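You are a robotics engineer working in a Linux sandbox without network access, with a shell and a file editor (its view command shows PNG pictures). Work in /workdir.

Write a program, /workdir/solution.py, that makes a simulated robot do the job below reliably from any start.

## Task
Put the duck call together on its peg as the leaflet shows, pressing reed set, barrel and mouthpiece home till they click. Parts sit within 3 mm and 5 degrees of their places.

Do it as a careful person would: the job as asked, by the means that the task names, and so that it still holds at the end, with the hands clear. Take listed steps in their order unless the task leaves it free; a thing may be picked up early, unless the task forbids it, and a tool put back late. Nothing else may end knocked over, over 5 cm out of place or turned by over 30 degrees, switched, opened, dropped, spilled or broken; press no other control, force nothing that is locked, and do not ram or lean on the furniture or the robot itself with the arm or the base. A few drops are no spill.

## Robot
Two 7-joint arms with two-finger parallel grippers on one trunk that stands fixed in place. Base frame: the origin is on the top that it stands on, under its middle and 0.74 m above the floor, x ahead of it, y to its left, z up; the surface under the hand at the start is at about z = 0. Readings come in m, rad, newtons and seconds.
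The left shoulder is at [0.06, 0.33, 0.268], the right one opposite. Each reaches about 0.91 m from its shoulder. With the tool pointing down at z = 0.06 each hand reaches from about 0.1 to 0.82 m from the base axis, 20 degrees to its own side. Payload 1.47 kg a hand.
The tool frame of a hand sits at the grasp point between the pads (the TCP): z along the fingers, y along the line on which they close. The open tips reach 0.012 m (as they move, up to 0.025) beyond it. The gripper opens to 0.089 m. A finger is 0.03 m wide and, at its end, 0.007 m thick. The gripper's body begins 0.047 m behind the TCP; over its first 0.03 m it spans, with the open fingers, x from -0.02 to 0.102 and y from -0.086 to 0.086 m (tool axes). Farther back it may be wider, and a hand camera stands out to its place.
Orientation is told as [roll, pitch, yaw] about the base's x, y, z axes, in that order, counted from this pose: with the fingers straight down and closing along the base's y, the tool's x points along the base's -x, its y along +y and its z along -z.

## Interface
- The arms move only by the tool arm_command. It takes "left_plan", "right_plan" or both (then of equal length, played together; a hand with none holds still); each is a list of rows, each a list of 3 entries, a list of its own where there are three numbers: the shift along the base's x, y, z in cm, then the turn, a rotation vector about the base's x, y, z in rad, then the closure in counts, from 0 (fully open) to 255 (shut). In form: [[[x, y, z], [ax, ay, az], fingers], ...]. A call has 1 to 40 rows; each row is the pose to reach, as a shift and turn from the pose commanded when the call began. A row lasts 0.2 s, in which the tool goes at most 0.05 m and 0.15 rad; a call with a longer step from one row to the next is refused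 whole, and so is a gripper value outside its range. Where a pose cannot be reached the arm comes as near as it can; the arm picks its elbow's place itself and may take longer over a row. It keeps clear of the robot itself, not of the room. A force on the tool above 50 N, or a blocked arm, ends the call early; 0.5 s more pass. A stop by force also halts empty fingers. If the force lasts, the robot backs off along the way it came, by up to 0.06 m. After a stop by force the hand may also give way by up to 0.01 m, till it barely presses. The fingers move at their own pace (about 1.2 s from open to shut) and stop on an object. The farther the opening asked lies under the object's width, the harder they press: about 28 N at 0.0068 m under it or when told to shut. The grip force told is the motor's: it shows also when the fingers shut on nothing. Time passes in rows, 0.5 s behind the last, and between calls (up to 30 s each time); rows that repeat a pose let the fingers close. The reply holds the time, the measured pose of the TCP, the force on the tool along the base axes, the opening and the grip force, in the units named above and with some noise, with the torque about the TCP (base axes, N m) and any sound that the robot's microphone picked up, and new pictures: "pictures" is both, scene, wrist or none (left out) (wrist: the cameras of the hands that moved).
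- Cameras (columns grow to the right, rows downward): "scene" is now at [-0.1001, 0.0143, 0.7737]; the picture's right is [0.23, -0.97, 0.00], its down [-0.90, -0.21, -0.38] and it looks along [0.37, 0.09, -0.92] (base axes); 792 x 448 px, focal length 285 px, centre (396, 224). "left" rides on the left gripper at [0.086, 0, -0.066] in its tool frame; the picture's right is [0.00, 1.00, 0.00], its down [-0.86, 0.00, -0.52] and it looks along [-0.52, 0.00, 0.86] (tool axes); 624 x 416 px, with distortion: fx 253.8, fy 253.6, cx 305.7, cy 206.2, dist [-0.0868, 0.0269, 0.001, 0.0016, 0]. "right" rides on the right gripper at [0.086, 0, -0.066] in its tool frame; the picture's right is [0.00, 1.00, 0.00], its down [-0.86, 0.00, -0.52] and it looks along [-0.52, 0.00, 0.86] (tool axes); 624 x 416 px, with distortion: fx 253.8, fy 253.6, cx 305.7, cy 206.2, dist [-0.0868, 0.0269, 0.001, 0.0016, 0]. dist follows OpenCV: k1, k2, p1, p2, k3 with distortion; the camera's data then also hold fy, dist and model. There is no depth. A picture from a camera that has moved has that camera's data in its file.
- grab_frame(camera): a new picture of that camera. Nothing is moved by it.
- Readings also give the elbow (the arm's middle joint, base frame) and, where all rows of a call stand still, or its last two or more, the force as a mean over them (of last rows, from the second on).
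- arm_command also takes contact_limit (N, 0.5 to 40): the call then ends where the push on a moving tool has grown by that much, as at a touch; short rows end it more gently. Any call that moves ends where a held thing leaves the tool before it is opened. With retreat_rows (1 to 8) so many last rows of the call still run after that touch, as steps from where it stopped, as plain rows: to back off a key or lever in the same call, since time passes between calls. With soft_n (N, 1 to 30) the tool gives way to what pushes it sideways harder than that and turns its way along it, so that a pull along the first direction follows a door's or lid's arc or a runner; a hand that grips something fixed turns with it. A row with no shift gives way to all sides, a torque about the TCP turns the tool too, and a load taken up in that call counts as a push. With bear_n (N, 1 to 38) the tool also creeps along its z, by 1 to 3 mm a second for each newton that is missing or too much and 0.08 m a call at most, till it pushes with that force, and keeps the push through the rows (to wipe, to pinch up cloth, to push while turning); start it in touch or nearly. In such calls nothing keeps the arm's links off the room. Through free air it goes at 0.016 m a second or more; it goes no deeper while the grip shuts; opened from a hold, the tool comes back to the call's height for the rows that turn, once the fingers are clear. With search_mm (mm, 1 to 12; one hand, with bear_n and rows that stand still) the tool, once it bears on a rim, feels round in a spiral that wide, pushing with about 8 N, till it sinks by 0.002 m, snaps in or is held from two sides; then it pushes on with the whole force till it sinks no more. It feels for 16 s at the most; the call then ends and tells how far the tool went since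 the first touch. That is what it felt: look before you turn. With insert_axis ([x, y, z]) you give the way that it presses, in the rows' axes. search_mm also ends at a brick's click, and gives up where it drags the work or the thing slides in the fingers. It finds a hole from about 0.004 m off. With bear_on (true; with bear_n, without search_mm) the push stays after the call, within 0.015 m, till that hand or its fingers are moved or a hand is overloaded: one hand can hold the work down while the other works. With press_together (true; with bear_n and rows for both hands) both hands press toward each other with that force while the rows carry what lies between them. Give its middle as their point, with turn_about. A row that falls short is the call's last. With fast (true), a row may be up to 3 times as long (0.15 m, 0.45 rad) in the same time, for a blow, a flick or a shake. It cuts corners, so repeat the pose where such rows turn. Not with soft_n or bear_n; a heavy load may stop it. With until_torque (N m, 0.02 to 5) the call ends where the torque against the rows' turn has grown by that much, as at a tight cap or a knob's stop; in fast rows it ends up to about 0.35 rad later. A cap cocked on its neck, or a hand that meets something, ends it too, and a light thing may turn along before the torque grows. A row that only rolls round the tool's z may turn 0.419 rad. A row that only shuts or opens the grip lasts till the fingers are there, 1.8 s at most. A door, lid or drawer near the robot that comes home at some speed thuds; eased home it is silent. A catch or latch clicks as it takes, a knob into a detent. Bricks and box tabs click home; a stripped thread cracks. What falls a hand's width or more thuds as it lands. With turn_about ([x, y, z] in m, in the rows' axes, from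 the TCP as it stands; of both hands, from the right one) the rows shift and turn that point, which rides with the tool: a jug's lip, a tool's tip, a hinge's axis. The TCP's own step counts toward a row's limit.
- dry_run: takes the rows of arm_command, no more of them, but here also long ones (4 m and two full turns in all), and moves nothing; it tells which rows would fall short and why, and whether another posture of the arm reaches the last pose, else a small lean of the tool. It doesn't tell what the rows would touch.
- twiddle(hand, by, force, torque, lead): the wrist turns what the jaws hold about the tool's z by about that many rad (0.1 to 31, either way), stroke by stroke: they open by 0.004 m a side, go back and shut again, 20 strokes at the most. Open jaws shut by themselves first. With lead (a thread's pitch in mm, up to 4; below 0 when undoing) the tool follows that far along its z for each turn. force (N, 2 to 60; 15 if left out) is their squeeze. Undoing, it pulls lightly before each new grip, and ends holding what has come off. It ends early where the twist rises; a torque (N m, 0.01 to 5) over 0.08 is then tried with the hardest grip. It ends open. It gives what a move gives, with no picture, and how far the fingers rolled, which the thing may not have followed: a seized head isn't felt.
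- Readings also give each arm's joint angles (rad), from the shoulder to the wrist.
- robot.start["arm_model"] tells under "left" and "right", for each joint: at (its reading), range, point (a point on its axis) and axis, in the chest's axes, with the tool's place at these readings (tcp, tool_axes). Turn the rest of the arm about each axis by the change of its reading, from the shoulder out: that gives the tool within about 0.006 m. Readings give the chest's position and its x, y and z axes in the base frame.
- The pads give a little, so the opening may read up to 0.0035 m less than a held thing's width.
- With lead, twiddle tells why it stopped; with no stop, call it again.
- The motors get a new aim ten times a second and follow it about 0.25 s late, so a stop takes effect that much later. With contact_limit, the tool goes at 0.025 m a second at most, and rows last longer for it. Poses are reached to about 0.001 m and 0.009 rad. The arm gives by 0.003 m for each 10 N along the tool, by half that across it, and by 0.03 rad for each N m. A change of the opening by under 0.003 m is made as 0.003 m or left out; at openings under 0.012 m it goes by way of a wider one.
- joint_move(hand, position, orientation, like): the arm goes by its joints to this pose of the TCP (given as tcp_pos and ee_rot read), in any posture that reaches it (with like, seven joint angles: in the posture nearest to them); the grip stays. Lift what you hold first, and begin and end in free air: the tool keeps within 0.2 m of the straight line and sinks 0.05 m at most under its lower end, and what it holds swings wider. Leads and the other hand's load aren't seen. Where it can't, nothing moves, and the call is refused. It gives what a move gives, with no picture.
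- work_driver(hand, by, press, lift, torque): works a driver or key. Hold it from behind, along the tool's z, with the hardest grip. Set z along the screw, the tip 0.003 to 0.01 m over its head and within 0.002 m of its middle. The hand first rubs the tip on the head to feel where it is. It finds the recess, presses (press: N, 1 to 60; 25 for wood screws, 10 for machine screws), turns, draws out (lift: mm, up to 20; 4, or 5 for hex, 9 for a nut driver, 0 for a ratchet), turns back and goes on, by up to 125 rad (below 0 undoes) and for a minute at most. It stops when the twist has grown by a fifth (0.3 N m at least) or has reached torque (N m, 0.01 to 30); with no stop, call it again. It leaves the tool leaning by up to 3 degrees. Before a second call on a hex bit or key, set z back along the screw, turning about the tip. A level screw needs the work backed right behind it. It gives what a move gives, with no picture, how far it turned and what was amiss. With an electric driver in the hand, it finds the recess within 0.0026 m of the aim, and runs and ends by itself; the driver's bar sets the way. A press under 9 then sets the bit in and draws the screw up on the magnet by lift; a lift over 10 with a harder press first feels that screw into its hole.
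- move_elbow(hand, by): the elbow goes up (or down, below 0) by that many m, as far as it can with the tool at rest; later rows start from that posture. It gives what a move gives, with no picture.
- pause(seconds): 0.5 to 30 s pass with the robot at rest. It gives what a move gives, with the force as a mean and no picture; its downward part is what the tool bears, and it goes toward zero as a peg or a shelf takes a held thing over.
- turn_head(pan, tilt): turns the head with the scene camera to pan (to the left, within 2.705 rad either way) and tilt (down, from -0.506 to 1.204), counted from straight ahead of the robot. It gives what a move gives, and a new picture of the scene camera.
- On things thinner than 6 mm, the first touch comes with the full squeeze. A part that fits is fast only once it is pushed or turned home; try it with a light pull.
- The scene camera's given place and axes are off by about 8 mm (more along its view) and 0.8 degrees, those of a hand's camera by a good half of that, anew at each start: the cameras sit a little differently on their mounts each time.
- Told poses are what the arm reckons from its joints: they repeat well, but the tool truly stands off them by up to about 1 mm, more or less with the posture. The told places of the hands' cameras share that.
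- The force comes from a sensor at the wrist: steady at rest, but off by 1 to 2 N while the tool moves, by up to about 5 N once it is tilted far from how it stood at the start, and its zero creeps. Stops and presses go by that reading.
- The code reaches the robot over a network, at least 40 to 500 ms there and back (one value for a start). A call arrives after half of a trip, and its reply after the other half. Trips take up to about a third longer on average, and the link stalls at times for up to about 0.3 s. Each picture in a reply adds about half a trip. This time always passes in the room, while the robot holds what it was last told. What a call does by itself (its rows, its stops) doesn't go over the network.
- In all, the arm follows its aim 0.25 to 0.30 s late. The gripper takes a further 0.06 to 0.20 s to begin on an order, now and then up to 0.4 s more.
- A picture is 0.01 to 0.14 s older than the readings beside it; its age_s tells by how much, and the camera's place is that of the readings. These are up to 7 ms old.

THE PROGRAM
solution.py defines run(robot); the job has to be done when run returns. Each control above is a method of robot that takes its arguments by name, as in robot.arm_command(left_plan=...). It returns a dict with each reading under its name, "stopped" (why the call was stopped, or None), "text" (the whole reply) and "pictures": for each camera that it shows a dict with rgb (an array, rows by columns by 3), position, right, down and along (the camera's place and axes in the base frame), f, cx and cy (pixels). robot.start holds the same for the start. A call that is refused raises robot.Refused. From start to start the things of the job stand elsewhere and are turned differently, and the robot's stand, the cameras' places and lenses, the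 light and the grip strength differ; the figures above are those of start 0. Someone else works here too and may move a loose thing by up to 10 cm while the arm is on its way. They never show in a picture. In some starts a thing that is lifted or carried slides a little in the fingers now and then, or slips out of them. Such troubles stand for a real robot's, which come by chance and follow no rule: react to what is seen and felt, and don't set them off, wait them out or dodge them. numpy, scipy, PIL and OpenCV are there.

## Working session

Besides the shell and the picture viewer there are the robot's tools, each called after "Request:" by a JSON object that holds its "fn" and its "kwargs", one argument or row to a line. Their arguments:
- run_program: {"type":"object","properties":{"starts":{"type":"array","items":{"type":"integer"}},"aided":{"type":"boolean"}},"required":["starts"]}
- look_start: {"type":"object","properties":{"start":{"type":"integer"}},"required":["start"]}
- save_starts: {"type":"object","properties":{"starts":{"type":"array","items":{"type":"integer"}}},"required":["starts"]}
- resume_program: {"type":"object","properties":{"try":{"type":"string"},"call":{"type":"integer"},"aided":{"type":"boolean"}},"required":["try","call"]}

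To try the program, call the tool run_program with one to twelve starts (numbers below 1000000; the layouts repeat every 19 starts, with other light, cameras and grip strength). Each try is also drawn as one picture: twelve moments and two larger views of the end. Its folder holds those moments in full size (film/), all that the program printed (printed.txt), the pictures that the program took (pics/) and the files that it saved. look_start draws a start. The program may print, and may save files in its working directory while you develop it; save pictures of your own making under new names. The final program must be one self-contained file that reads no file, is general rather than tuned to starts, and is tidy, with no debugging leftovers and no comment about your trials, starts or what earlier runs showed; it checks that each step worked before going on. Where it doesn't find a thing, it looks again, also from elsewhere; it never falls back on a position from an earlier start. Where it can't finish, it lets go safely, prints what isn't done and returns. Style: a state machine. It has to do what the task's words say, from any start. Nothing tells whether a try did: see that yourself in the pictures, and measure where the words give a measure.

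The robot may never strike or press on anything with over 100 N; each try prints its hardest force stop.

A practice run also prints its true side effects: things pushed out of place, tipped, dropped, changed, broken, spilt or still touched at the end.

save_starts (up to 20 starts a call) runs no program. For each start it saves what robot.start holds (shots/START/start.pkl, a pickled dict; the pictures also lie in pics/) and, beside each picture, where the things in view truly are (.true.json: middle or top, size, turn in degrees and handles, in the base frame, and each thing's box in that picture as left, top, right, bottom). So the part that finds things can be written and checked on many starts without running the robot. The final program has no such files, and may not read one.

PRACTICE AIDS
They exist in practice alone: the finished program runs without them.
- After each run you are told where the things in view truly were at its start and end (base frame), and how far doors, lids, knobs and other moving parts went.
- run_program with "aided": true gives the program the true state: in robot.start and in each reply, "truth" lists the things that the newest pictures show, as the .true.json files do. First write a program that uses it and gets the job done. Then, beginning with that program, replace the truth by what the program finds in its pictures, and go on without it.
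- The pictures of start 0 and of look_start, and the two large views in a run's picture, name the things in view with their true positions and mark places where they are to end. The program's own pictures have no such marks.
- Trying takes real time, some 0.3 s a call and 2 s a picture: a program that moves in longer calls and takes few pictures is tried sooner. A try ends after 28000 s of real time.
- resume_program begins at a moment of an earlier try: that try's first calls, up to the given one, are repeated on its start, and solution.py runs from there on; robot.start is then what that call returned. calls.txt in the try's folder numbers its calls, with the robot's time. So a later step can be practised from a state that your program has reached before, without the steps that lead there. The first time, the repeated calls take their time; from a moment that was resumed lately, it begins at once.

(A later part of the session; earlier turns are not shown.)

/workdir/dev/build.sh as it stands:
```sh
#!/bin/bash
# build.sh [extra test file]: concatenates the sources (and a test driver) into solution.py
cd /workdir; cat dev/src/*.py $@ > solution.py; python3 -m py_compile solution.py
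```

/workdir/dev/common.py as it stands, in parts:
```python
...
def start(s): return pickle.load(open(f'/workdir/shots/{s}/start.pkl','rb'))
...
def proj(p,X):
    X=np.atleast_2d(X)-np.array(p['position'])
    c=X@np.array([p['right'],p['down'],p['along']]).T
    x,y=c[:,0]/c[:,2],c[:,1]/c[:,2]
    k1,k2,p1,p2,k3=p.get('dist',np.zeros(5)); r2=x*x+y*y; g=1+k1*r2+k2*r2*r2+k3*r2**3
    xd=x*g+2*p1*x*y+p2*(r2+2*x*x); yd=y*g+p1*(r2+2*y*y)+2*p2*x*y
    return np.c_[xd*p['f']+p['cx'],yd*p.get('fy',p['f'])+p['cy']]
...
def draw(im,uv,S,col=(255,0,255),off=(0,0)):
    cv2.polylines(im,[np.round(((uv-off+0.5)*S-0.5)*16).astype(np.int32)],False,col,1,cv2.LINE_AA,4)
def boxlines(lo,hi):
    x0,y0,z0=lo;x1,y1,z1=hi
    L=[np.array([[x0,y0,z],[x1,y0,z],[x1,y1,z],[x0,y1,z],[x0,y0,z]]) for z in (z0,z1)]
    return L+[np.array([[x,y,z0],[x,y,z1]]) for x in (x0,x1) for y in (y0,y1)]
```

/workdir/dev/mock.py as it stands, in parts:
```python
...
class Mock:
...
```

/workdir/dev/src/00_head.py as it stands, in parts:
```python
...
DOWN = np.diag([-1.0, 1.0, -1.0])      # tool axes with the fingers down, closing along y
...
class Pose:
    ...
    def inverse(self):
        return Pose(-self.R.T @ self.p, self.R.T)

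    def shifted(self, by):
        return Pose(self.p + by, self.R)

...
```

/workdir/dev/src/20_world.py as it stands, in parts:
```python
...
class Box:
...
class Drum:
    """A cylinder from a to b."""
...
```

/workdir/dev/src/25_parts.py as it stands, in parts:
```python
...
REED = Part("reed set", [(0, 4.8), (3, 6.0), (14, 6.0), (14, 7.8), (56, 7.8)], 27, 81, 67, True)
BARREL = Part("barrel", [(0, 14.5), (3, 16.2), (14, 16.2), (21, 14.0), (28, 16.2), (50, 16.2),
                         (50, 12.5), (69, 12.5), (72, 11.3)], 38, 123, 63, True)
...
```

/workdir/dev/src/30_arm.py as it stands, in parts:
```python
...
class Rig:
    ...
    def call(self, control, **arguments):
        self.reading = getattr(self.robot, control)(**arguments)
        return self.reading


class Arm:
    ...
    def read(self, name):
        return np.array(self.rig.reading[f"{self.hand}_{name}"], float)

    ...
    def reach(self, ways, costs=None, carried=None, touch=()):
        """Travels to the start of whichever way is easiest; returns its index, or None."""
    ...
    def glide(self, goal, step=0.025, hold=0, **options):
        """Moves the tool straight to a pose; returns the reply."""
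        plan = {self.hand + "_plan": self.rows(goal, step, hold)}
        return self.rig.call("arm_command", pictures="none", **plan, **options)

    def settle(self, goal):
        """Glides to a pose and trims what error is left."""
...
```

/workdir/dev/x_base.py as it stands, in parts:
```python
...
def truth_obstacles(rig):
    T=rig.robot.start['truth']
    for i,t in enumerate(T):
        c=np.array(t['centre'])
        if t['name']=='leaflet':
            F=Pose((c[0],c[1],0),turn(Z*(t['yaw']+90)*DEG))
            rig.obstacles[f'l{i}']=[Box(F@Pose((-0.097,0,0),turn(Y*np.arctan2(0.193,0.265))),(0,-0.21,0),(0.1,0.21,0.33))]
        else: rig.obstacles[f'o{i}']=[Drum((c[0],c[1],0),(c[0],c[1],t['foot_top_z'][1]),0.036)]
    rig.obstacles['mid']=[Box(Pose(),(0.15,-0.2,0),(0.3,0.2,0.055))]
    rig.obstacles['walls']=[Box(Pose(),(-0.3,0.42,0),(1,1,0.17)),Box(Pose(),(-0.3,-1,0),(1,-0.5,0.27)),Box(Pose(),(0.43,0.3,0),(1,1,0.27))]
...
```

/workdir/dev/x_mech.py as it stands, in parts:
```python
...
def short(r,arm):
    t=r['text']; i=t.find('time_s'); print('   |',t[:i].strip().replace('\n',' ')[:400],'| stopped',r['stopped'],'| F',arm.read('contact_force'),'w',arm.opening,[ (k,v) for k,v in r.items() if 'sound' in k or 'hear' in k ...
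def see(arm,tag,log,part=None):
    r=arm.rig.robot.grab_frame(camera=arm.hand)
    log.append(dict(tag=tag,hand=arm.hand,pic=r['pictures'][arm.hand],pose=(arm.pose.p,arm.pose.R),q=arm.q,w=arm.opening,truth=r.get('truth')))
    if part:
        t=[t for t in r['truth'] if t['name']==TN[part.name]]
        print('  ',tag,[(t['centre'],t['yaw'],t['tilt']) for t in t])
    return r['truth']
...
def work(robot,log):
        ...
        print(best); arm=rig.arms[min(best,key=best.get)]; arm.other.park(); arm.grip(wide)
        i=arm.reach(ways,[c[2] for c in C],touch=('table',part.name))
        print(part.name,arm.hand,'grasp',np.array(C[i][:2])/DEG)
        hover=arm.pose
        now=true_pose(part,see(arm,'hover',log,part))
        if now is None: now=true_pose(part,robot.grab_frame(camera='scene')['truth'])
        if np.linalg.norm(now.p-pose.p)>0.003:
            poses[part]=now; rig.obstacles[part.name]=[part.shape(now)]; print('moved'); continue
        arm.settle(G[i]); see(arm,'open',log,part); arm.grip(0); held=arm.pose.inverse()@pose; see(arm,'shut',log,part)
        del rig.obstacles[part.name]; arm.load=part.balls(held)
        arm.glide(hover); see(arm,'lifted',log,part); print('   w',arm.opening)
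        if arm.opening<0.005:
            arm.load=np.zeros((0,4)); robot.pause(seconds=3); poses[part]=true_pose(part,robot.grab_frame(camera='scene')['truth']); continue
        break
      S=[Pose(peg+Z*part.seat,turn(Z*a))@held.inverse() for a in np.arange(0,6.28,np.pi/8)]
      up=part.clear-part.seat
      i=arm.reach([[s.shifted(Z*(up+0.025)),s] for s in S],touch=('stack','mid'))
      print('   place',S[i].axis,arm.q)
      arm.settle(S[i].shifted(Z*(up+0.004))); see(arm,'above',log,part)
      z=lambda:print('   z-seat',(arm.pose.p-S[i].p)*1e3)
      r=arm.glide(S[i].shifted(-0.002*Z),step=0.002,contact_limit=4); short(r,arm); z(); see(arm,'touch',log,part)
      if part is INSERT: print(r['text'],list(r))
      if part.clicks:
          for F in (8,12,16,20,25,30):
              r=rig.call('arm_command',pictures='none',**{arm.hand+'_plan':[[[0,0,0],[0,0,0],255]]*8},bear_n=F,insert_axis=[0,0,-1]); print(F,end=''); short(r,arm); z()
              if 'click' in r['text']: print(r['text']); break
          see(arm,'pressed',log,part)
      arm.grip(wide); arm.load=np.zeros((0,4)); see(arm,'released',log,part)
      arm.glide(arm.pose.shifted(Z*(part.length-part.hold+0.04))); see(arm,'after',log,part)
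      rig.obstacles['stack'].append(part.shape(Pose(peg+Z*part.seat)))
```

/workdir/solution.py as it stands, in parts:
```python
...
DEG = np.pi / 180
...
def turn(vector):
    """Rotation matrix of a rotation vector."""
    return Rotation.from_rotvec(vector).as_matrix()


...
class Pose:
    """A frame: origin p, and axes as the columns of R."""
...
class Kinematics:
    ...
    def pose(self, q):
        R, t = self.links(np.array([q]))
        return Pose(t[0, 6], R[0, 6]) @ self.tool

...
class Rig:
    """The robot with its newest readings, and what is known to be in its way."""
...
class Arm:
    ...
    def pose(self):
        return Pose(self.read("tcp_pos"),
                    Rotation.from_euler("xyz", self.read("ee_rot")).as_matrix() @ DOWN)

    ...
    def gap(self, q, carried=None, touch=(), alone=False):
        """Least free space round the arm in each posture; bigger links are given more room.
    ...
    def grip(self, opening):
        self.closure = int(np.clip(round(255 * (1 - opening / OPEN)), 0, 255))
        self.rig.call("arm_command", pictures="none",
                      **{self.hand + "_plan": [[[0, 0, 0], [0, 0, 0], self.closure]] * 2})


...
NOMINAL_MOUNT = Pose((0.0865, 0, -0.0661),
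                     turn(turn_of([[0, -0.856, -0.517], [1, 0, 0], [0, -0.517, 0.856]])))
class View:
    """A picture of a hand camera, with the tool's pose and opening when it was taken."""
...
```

```bash
cd /workdir && dev/build.sh dev/x_base.py dev/x_mech.py && cat > dev/t5.py <<'EOF'
import sys; sys.path.insert(0,'.'); sys.path.insert(0,'dev')
import solution as S
from solution import *
from mock import Mock
import common
rig=Rig(Mock(0,S)); truth_obstacles(rig); del rig.obstacles['o0']; del rig.obstacles['mid']
arm=rig.arms['left']; arm.grip(0.053)
L=pickle.load(open('runs/013_start0/log.pkl','rb'))
for q in np.linspace([1.108,0.202,-0.857,1.63,-0.009,1.3,-2.33],L[0]['q'],11): print(arm.model.pose(q).p,arm.gap(q,alone=True))
ims=[]
for e in (L[8],L[13]):
    v=View(e['pic'],Pose(*e['pose']),0,NOMINAL_MOUNT); im=e['pic']['rgb'].copy(); ims.append(im)
st=common.start(0); p=st['pictures']['scene']; im=p['rgb'].copy(); im=cv2.resize(im,None,fx=3,fy=3,interpolation=cv2.INTER_CUBIC)
for c,yaw in (((0.506,0.007),-107),((0.489,0.61),-90)):
    F=Pose((*c,0),turn(Z*(yaw+90)*DEG))
    for l in common.boxlines((-0.0965,-0.21,0),(0.0965,0.21,0.265)): common.draw(im,common.proj(p,F(l)),3)
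cv2.imwrite('view/a.png',im[:720,450:1750,::-1])
EOF
python3 dev/t5.py
```

```text
[0.5774 0.1853 0.3215] [0.0561]
[0.5659 0.131  0.3032] [0.042]
[0.5482 0.0781 0.2839] [0.0328]
[0.5244 0.0274 0.2639] [0.0287]
[ 0.4947 -0.0204  0.2436] [0.0298]
[ 0.4594 -0.0648  0.2231] [0.0363]
[ 0.4189 -0.1052  0.203 ] [0.0481]
[ 0.3735 -0.1411  0.1835] [0.0642]
[ 0.3238 -0.1719  0.1649] [0.0642]
[ 0.2704 -0.1974  0.1477] [0.0642]
[ 0.2139 -0.2171  0.1321] [0.0642]
```

View /workdir/view/a.png

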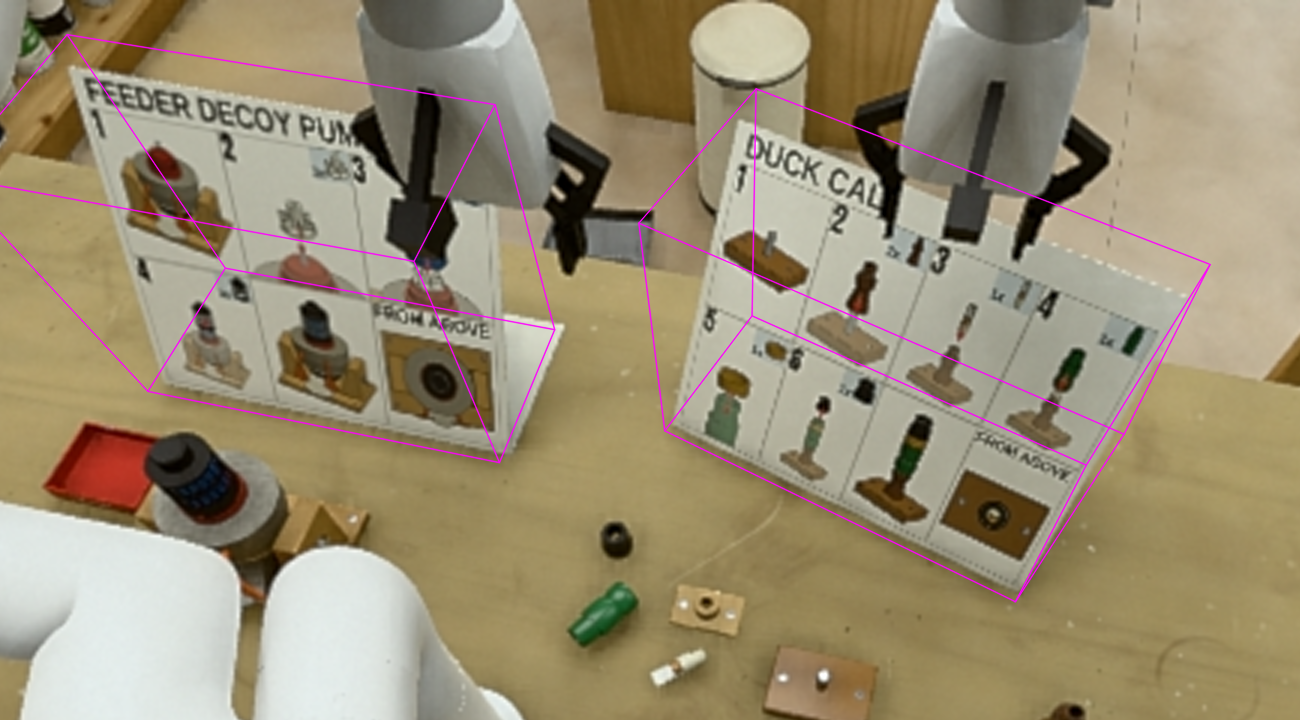

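```bash
cd /workdir && sed -i 's/turn(Y\*np.arctan2(0.193,0.265))),(0,-0.21,0),(0.1,0.21,0.33))/turn(Y*30*DEG)),(-0.01,-0.22,0),(0.1,0.22,0.315))/' dev/x_base.py && cat > dev/x_t.py <<'EOF'
def work(robot,log):
    rig=Rig(robot); peg=np.array([0.2,0.01,0]); arm=rig.arms['right']
    rig.obstacles['l']=[Box(Pose((0.51,0.006,0),turn(Z*-17*DEG))@Pose((-0.097,0,0),turn(Y*30*DEG)),(-0.01,-0.22,0),(0.1,0.22,0.315))]
    rig.obstacles['stack']=[Drum(peg,peg+0.13*Z,0.016)]
    arm.grip(0); print(arm.opening)
    P=[Pose(peg+Z*(0.125+0.0245),turn(Z*a)@DOWN) for a in np.arange(0,6.28,0.4)]
    i=arm.reach([[p.shifted(0.04*Z),p] for p in P],touch=('stack',))
    arm.settle(P[i].shifted(0.008*Z)); see(arm,'above',log,REED)
    z=lambda:print('   z-seat',(arm.pose.p-P[i].p)*1e3)
    r=arm.glide(P[i].shifted(-0.005*Z),step=0.001,contact_limit=2); short(r,arm); z()
    for F in (4,6,8,10,12,16,20):
        r=rig.call('arm_command',pictures='none',**{arm.hand+'_plan':[[[0,0,0],[0,0,0],255]]*8},bear_n=F); print(F,end=''); short(r,arm); z(); see(arm,'p',log,REED)
        if r.get('heard'): print(r['text'][-300:]); break
    arm.glide(P[i].shifted(0.04*Z)); see(arm,'after',log,REED); print([t for t in log[-1]['truth'] if t['name']=='call insert'])
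EOF
dev/build.sh dev/x_base.py dev/x_mech.py dev/x_t.py
```

```text
(no output)
```

Request:
{"fn": "resume_program", "kwargs": {
  "try": "013_start0",
  "call": 66,
  "aided": true
}}

```text
start 0: the program ran to its end; ended at 126 s after 25 calls; force stops 0; side effects: none; picture: runs/017_start0/film.png
truly, at the start (base frame, m): call insert middle [0.212, -0.217, 0.032], turned -142.0 degrees; brass band middle [0.068, 0.06, 0.006], turned 17.0 degrees; reed set middle [0.191, 0.151, 0.008], turned 43.0 degrees; call barrel middle [0.224, 0.238, 0.016], turned -121.0 degrees; mouthpiece middle [0.313, 0.252, 0.014], turned 105.0 degrees; leaflet middle [0.506, 0.007, 0.133], turned -107.0 degrees; pump cover middle [0.22, 0.61, 0.139], turned -90.0 degrees; new impeller middle [0.18, 0.44, 0.012], turned -90.0 degrees; leaflet middle [0.489, 0.61, 0.133], turned -90.0 degrees
truly, at the end (base frame, m): call insert middle [0.219, -0.13, 0.015], turned 172.0 degrees; brass band middle [0.068, 0.06, 0.006], turned 17.0 degrees; reed set middle [0.209, 0.143, 0.008], turned 50.0 degrees; call barrel middle [0.224, 0.238, 0.016], turned -121.0 degrees; mouthpiece middle [0.313, 0.252, 0.014], turned 105.0 degrees; leaflet middle [0.51, 0.006, 0.133], turned -107.0 degrees; pump cover middle [0.22, 0.61, 0.139], turned -90.0 degrees; leaflet middle [0.489, 0.61, 0.133], turned -90.0 degrees
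0.0
   above [([0.209, 0.143, 0.008], 50.0, 90)]
   |  | stopped None | F [0.2 0.  0. ] w 0.0 []
   z-seat [-0.4  0.2 -4.9]
4   |  | stopped None | F [0.2 0.5 0.2] w 0.0 []
   z-seat [ -0.4   0.4 -18.3]
   p [([0.209, 0.143, 0.008], 50.0, 90)]
6   |  | stopped None | F [-0.3 -0.2  0.1] w 0.0 []
   z-seat [ -0.5   0.1 -38.4]
   p [([0.209, 0.143, 0.008], 50.0, 90)]
8   |  | stopped None | F [-0.2  0.1  0.1] w 0.0 []
   z-seat [ -0.4   0.5 -65.2]
   p [([0.209, 0.143, 0.008], 50.0, 90)]
10   |  | stopped None | F [-1.4 -3.6  8.4] w 0.0 []
   z-seat [ -0.7   0.5 -78.1]
   p [([0.209, 0.143, 0.008], 50.0, 90)]
12   |  | stopped None | F [-1.9 -4.5 10.9] w 0.0 []
   z-seat [ -0.7   0.5 -78.1]
   p [([0.209, 0.143, 0.008], 50.0, 90)]
16   |  | stopped None | F [-3.  -6.7 16. ] w 0.0 []
   z-seat [ -0.7   0.5 -78.1]
   p [([0.209, 0.143, 0.008], 50.0, 90)]
20   |  | stopped None | F [-3.6 -9.  20.9] w 0.0 []
   z-seat [ -0.7   0.5 -78.2]
   p [([0.209, 0.143, 0.008], 50.0, 90)]
   after [([0.209, 0.143, 0.008], 50.0, 90)]
[{'name': 'call insert', 'centre': [0.219, -0.13, 0.015], 'size': [0.034, 0.032, 0.063], 'yaw': 172.0, 'tilt': 92, 'foot_top_z': [-0.008, 0.037]}]
```

View /workdir/runs/017_start0/film.png

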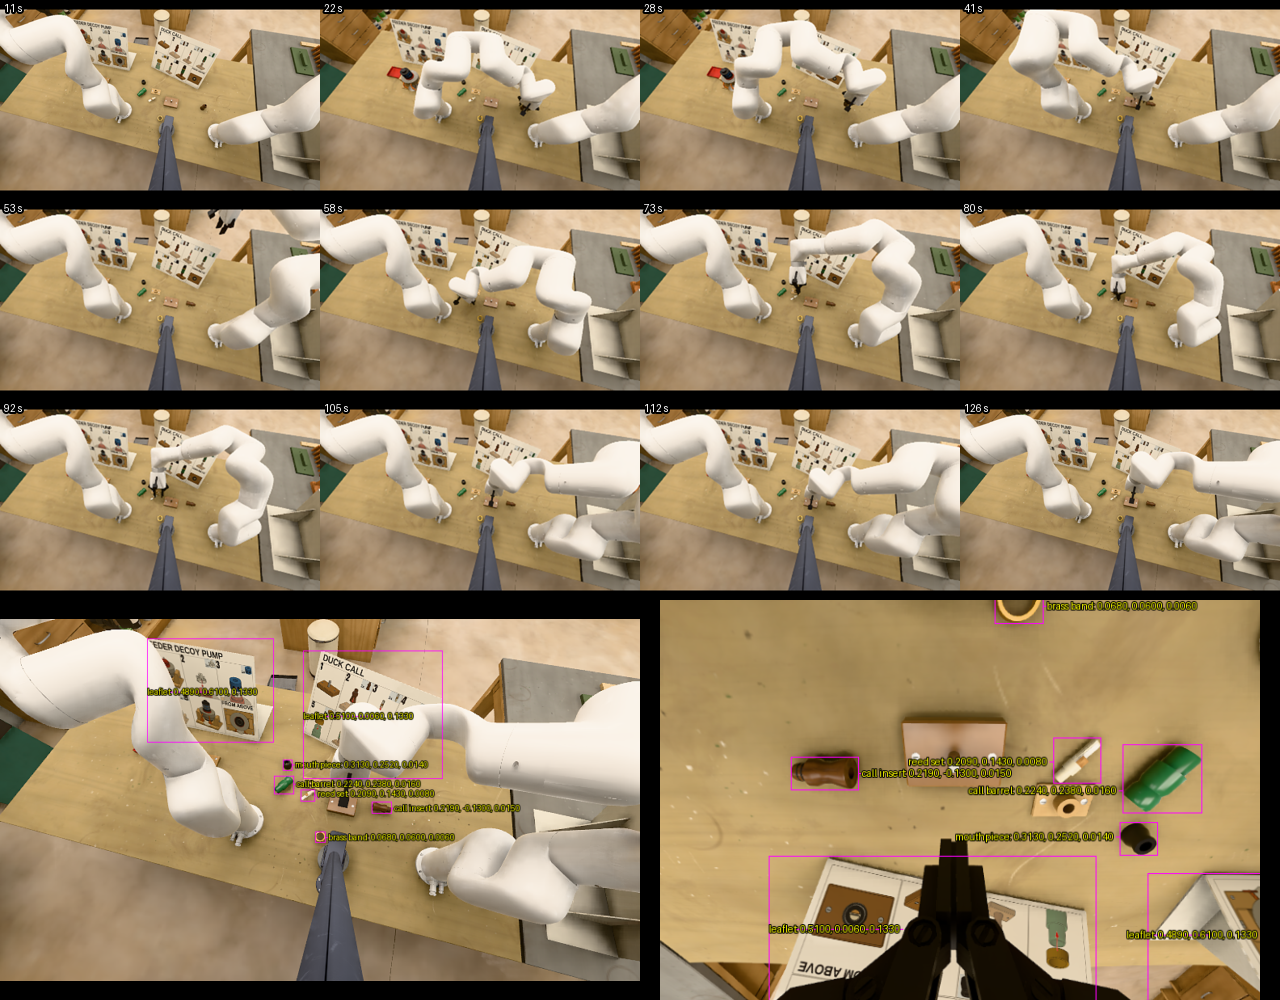

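```bash
cd /workdir && ls runs/017_start0 runs/017_start0/film; sed -n '8,70p' runs/017_start0/calls.txt | awk '{printf "%s:%s:%s  ",$1,$2,substr($4,1,5)}'
```

```text
runs/017_start0:
calls.txt
film
film.png
log.pkl
pics
printed.txt
solution.py

runs/017_start0/film:
00_11s.png
01_22s.png
02_28s.png
03_41s.png
04_53s.png
05_58s.png
06_73s.png
07_80s.png
08_92s.png
09_105s.png
10_112s.png
11_126s.png
8:16.7:joint  9:19.4:joint  10:19.6:dry_r  11:19.8:grab_  12:22.2:arm_c  13:23.3:arm_c  14:24.4:arm_c  15:24.7:grab_  16:26.7:arm_c  17:26.9:grab_  18:28.4:arm_c  19:28.6:grab_  20:30.7:joint  21:30.9:dry_r  22:32.0:arm_c  23:33.1:arm_c  24:34.3:arm_c  25:34.5:grab_  26:38.7:arm_c  27:38.9:grab_  28:41.0:arm_c  29:41.2:grab_  30:42.6:arm_c  31:42.8:grab_  32:45.8:joint  33:47.5:joint  34:49.2:joint  35:51.1:arm_c  36:53.2:joint  37:55.2:joint  38:55.5:dry_r  39:55.7:grab_  40:57.1:arm_c  41:58.2:arm_c  42:59.4:arm_c  43:59.6:grab_  44:61.4:arm_c  45:61.7:grab_  46:62.9:arm_c  47:63.1:grab_  48:65.5:joint  49:67.2:joint  50:67.4:dry_r  51:68.6:arm_c  52:69.7:arm_c  53:69.9:grab_  54:72.9:arm_c  55:73.2:grab_  56:75.6:arm_c  57:77.9:arm_c  58:80.2:arm_c  59:82.6:arm_c  60:84.9:arm_c  61:87.2:arm_c  62:87.4:grab_  63:90.4:arm_c  64:90.6:grab_  65:92.0:arm_c  66:92.2:grab_  67:94.1:arm_c  68:96.2:joint  69:97.3:joint  70:97.5:dry_r  
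```

```bash
cd /workdir
cat > dev/t8.py <<'EOF'
import pickle,cv2,numpy as np
ims=[]
for s in range(1,13):
    L=pickle.load(open(f'runs/006_start{s}/log.pkl','rb')); e=[e for e in L if e['tag']=='survey'][s%2]
    ims.append(e['pic']['rgb'][::-1,::-1])
cv2.imwrite('view/a.png',np.vstack([np.hstack(ims[i:i+3]) for i in (0,3,6,9)])[:,:,::-1])
EOF
python3 dev/t8.py
```

```text
(no output)
```

View /workdir/view/a.png

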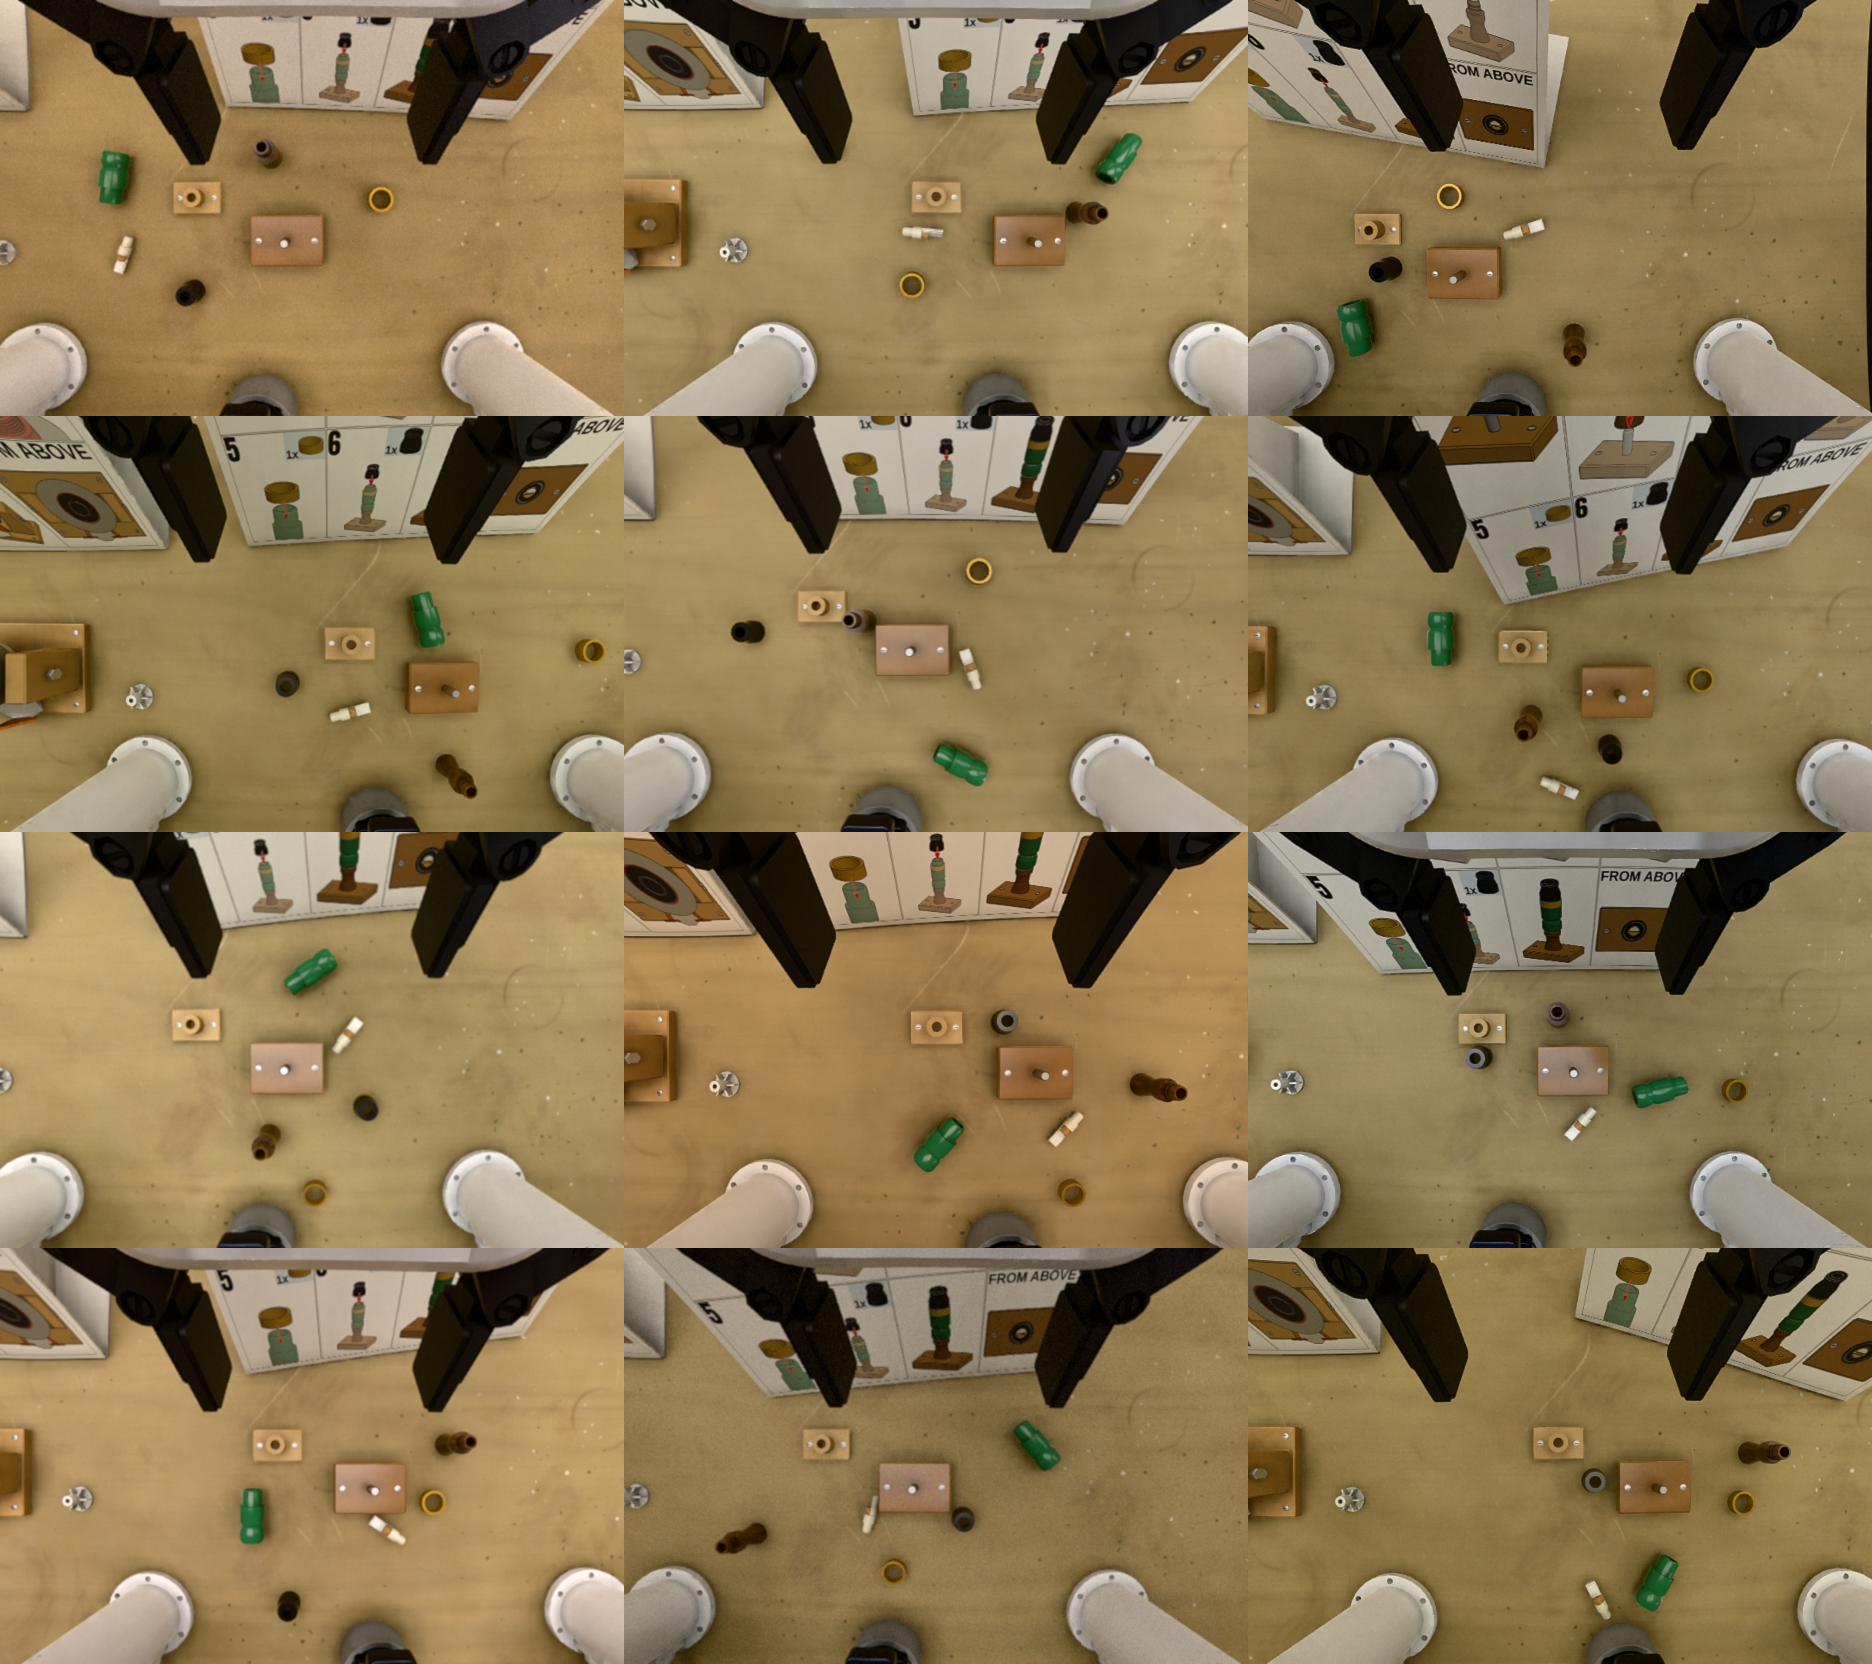

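```bash
cd /workdir && python3 - <<'EOF'
p='dev/x_mech.py'; s=open(p).read()
old=s[s.index("      arm.settle(S[i].shifted(Z*(up+0.004)))"):s.index("      arm.grip(wide); arm.load")]
new='''      z=lambda:print('   z-seat',(arm.pose.p-S[i].p)*1e3)
      entry=S[i].shifted(Z*((0.081 if part is BARREL else part.clear)-part.seat+0.003))
      for off in (0.003,0.002,0.001,0):
          d=np.array([0.8,0.6,0])*off
          if part is BARREL and off==0.003: arm.settle(S[i].shifted(Z*(up+0.004))); arm.glide(entry,contact_limit=4,step=0.004)
          arm.settle(entry.shifted(d)); 
          r=arm.glide(S[i].shifted(d-0.002*Z),step=0.001,contact_limit=3); print(off,end=''); z(); see(arm,'touch',log,part)
          if off==0.003:
              r=rig.call('arm_command',pictures='none',**{arm.hand+'_plan':[[[0,0,0],[0,0,0],255]]*3},bear_n=8,search_mm=5,insert_axis=[0,0,-1]); print(r['text'][r['text'].find('joints allow')+50:].replace('\\n',' '),r['time_s']); short(r,arm); z(); see(arm,'search',log,part)
          if off: arm.glide(entry.shifted(d),step=0.003)
      if part.clicks:
          for F in (6,9,12,15,18):
              r=rig.call('arm_command',pictures='none',**{arm.hand+'_plan':[[[0,0,0],[0,0,0],255]]*8},bear_n=F,insert_axis=[0,0,-1]); print(F,end=''); short(r,arm); z()
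              if r.get('heard'): break
          see(arm,'pressed',log,part)
'''
s=s.replace(old,new).replace("def work(robot,log):\n","def work(robot,log):\n    REED.hold=0.034\n")
s=s.replace("print('   |',t[:i].strip().replace('\\n',' ')[:400],'| stopped',r['stopped'],","print('  | stopped',str(r['stopped'])[:80],")
s=s.replace("arm.settle(G[i]); see(arm,'open',log,part); arm.grip(0); held=arm.pose.inverse()@pose; see(arm,'shut',log,part)","arm.settle(G[i]); see(arm,'open',log); arm.grip(0); held=arm.pose.inverse()@pose; see(arm,'shut',log)")
open(p,'w').write(s)
EOF
dev/build.sh dev/x_base.py dev/x_mech.py
```

```text
(no output)
```

Request:
{"fn": "run_program", "kwargs": {
  "starts": [0],
  "aided": true
}}

```text
start 0: the program ran to its end; ended at 471 s after 260 calls; force stops 0; side effects: none; picture: runs/018_start0/film.png
truly, at the start (base frame, m): call insert middle [0.212, -0.217, 0.032], turned -142.0 degrees; brass band middle [0.068, 0.06, 0.006], turned 17.0 degrees; reed set middle [0.191, 0.151, 0.008], turned 43.0 degrees; call barrel middle [0.224, 0.238, 0.016], turned -121.0 degrees; mouthpiece middle [0.313, 0.252, 0.014], turned 105.0 degrees; leaflet middle [0.506, 0.007, 0.133], turned -107.0 degrees; pump cover middle [0.22, 0.61, 0.139], turned -90.0 degrees; new impeller middle [0.18, 0.44, 0.012], turned -90.0 degrees; leaflet middle [0.489, 0.61, 0.133], turned -90.0 degrees
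truly, at the end (base frame, m): call insert middle [0.273, -0.076, 0.015], turned -2.0 degrees; brass band middle [0.191, 0.002, 0.089], turned -19.0 degrees; reed set middle [0.196, 0.009, 0.075], turned 131.0 degrees; call barrel middle [0.197, 0.008, 0.055], turned -2.0 degrees; mouthpiece middle [0.305, 0.066, 0.015], turned 135.0 degrees; pump cover middle [0.22, 0.61, 0.139], turned -90.0 degrees; leaflet middle [0.506, 0.007, 0.133], turned -107.0 degrees; leaflet middle [0.489, 0.61, 0.133], turned -90.0 degrees; scrap tray middle [0.27, 0.81, 0.011], turned -90.0 degrees
0, 0.2679] chest axes: [[1.0, 0.0, 0.0], [0.0, 1.0, 0.0], [0.0, 0.0, 1.0]] head pan, tilt: [0.234, 1.178] stopped in row 3 (right hand): it sank and bears again, or is held from two sides; the commanded pose is now the measured one 349.6
  | stopped stopped in row 3 (right hand): it sank and bears again, or is held from two side | F [-0.5 -0.3  0.5] w 0.0335 []
   z-seat [  3.9093   2.8358 -30.6   ]
   search [([0.203, 0.012, 0.09], -3.0, 30)]
0.002   z-seat [ 1.6093  1.0358 -2.1   ]
   touch [([0.201, 0.01, 0.118], -3.0, 30)]
0.001   z-seat [ 0.8093  0.4358 -1.9   ]
   touch [([0.2, 0.009, 0.119], -2.0, 30)]
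0   z-seat [-0.4907 -0.7642 -1.8   ]
   touch [([0.199, 0.008, 0.118], -3.0, 30)]
   released [([0.187, -0.005, 0.089], -21.0, 60)]
   after [([0.187, -0.005, 0.089], -21.0, 60)]
{'left': np.float64(1.1110114228940664), 'right': np.float64(0.27557804657295104)}
mouthpiece right grasp [225.   0.]
   hover [([0.313, 0.252, 0.014], 105.0, 0)]
   lifted [([0.312, 0.252, 0.084], 105.0, 0)]
   w 0.0333
   place [-0.      0.0028 -1.    ] [ 1.119 -0.297  0.058  2.47   0.023  0.965  0.372]
0.003   z-seat [ 2.6  1.5 -2. ]
   touch [([0.202, 0.011, 0.137], 105.0, 0)]
 -3.491] the right tool went since the first touch: [-0.0006, 0.0001, -0.0075] chest position: [0.0001, -0.0, 0.2679] chest axes: [[1.0, 0.0, 0.0], [0.0, 1.0, 0.0], [0.0, 0.0, 1.0]] head pan, tilt: [0.234, 1.178] stopped in row 3 (right hand): it sank and bears again, or is held from two sides; the commanded pose is now the measured one 422.9
  | stopped stopped in row 3 (right hand): it sank and bears again, or is held from two side | F [-0.3 -0.1  0.5] w 0.032 []
   z-seat [  2.7   2.2 -40.1]
   search [([0.207, 0.017, 0.096], 126.0, 58)]
0.002   z-seat [ 1.6  0.8 -2.2]
   touch [([0.206, 0.015, 0.134], 126.0, 57)]
0.001   z-seat [ 0.3  1.2 -2. ]
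   touch [([0.205, 0.016, 0.134], 126.0, 57)]
0   z-seat [ 0.3 -0.3 -2.2]
   touch [([0.205, 0.014, 0.134], 126.0, 57)]
6  | stopped None | F [-0.4 -0.4 -0.4] w 0.032 []
   z-seat [  0.5   0.  -22.8]
9  | stopped None | F [0.8 1.5 5.2] w 0.032 []
   z-seat [  1.9   2.4 -42. ]
12  | stopped None | F [ 1.6  0.6 12.7] w 0.032 []
   z-seat [  2.8   4.  -43.1]
15  | stopped None | F [ 2.5  1.6 15.3] w 0.032 []
   z-seat [  3.8   5.  -43.7]
18  | stopped None | F [ 3.6  2.6 16.6] w 0.032 []
   z-seat [  4.1   6.3 -45. ]
   pressed [([0.209, 0.021, 0.091], 126.0, 60)]
   released [([0.304, 0.066, 0.015], 133.0, 97)]
   after [([0.305, 0.066, 0.015], 135.0, 97)]
```

```bash
cd /workdir && cut -c1-330 runs/018_start0/printed.txt | head -75
```

```text
True
True
{'left': np.float64(0.24703341042066718), 'right': np.float64(2.6850741049828546)}
insert left grasp [337.5   0. ]
   hover [([0.215, -0.305, 0.032], -143.0, 0)]
moved
{'left': np.float64(0.21684227587914484), 'right': np.float64(3.255372408634285)}
insert left grasp [337.5   0. ]
   hover [([0.215, -0.314, 0.032], -143.0, 0)]
moved
{'left': np.float64(0.26004517502971747), 'right': np.float64(3.268025330032649)}
insert left grasp [315.   0.]
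   hover [([0.215, -0.314, 0.032], -143.0, 0)]
   lifted [([0.215, -0.314, 0.103], -144.0, 1)]
   w 0.0295
   place [-0.003  0.003 -1.   ] [ 1.11  -0.25   0.054  2.606  0.017  0.791 -1.988]
0.003   z-seat [ 2.4707  2.2536 -1.6   ]
   touch [([0.273, -0.076, 0.015], -2.0, 92)]
 -5.061] the left tool went since the first touch: [-0.0017, 0.0033, 0.0] chest position: [0.0001, -0.0, 0.2679] chest axes: [[1.0, 0.0, 0.0001], [0.0, 1.0, 0.0], [-0.0001, 0.0, 1.0]] head pan, tilt: [0.234, 1.178] 72.8
  | stopped None | F [-2.2 -2.3  7.9] w 0.0 []
   z-seat [ 0.9707  5.4536 -5.8   ]
   search [([0.273, -0.076, 0.015], -2.0, 92)]
0.002   z-seat [ 2.0707  0.9536 -1.2   ]
   touch [([0.273, -0.076, 0.015], -2.0, 92)]
0.001   z-seat [ 0.8707  0.0536 -1.9   ]
   touch [([0.273, -0.076, 0.015], -2.0, 92)]
0   z-seat [ 0.0707  0.1536 -2.7   ]
   touch [([0.273, -0.076, 0.015], -2.0, 92)]
   released [([0.273, -0.076, 0.015], -2.0, 92)]
   after [([0.273, -0.076, 0.015], -2.0, 92)]
{'left': np.float64(3.5970413122093747), 'right': np.float64(1.0539921927806521)}
reed set right grasp [313. -15.]
   hover [([0.191, 0.151, 0.008], 43.0, 90)]
   lifted [([0.19, 0.15, 0.058], 43.0, 90)]
   w 0.0155
   place [-0.7068 -0.6583 -0.259 ] [ 0.606  1.     0.579  1.271  0.059  2.201 -2.592]
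0.003   z-seat [ 2.2207  1.6309 -1.9999]
   touch [([0.202, 0.012, 0.092], 133.0, 2)]
 -1.222] the right tool went since the first touch: [0.0014, -0.0054, -0.0007] chest position: [0.0001, -0.0, 0.2679] chest axes: [[1.0, 0.0, 0.0001], [0.0, 1.0, 0.0], [-0.0001, 0.0, 1.0]] head pan, tilt: [0.234, 1.178] 172.2
  | stopped None | F [2.8 1.1 8.3] w 0.0155 []
   z-seat [  3.7207  -3.5691 -20.2999]
   search [([0.204, 0.007, 0.075], 132.0, 2)]
0.002   z-seat [ 1.3207  1.2309 -2.6999]
   touch [([0.202, 0.012, 0.093], 133.0, 2)]
0.001   z-seat [ 1.1207 -0.0691 -2.0999]
   touch [([0.201, 0.011, 0.093], 133.0, 2)]
0   z-seat [-0.6793  0.0309 -1.5999]
   touch [([0.2, 0.011, 0.094], 132.0, 2)]
6  | stopped None | F [-0.5  0.1  0.5] w 0.0155 []
   z-seat [ -0.8793  -0.0691 -16.2999]
9  | stopped None | F [-0.2 -1.4  8.8] w 0.0155 []
   z-seat [ -0.5793   0.4309 -20.2999]
12  | stopped None | F [-0.6 -0.5 13.3] w 0.0155 []
   z-seat [ -0.3793   0.6309 -20.3999]
15  | stopped None | F [-0.8 -0.9 15.8] w 0.0155 []
   z-seat [ -0.2793   0.8309 -20.4999]
18  | stopped None | F [ 0.8 -0.5 18.2] w 0.0155 []
   z-seat [ -0.3793   0.9309 -20.5999]
   pressed [([0.2, 0.011, 0.075], 133.0, 3)]
   released [([0.199, 0.01, 0.075], 133.0, 0)]
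   after [([0.199, 0.01, 0.075], 133.0, 0)]
{'left': 99, 'right': np.float64(1.525883753358289)}
barrel right grasp [329.   0.]
   hover [([0.224, 0.238, 0.016], -121.0, 90)]
   lifted [([0.225, 0.237, 0.066], -121.0, 90)]
   w 0.0335
   place [-0.1498 -0.9887 -0.002 ] [ 1.737  1.232 -0.805  1.045 -0.021  2.553  2.375]
0.003   z-seat [2.3914 2.033  9.2443]
   touch [([0.202, 0.012, 0.109], -8.0, 0)]
 -6.283] the right tool went since the first touch: [-0.0006, -0.0013, -0.0537] chest position: [0.0001, -0.0, 0.2679] chest axes: [[1.0, 0.0, 0.0], [0.0, 1.0, 0.0], [0.0, 0.0, 1.0]] head pan, tilt: [0.234, 1.178] stopped in row 3 (right hand): it sank and bears again, or is held from two sides; the commanded pose is now the mea
  | stopped stopped in row 3 (right hand): it sank and bears again, or is held from two side | F [-0.5 -0.3  0.8] w 0.0335 []
   z-seat [  1.5914   0.833  -44.4557]
   search [([0.201, 0.011, 0.055], -8.0, 0)]
0.002   z-seat [ 1.6914  0.933  -1.7557]
   touch [([0.201, 0.011, 0.098], -8.0, 0)]
```

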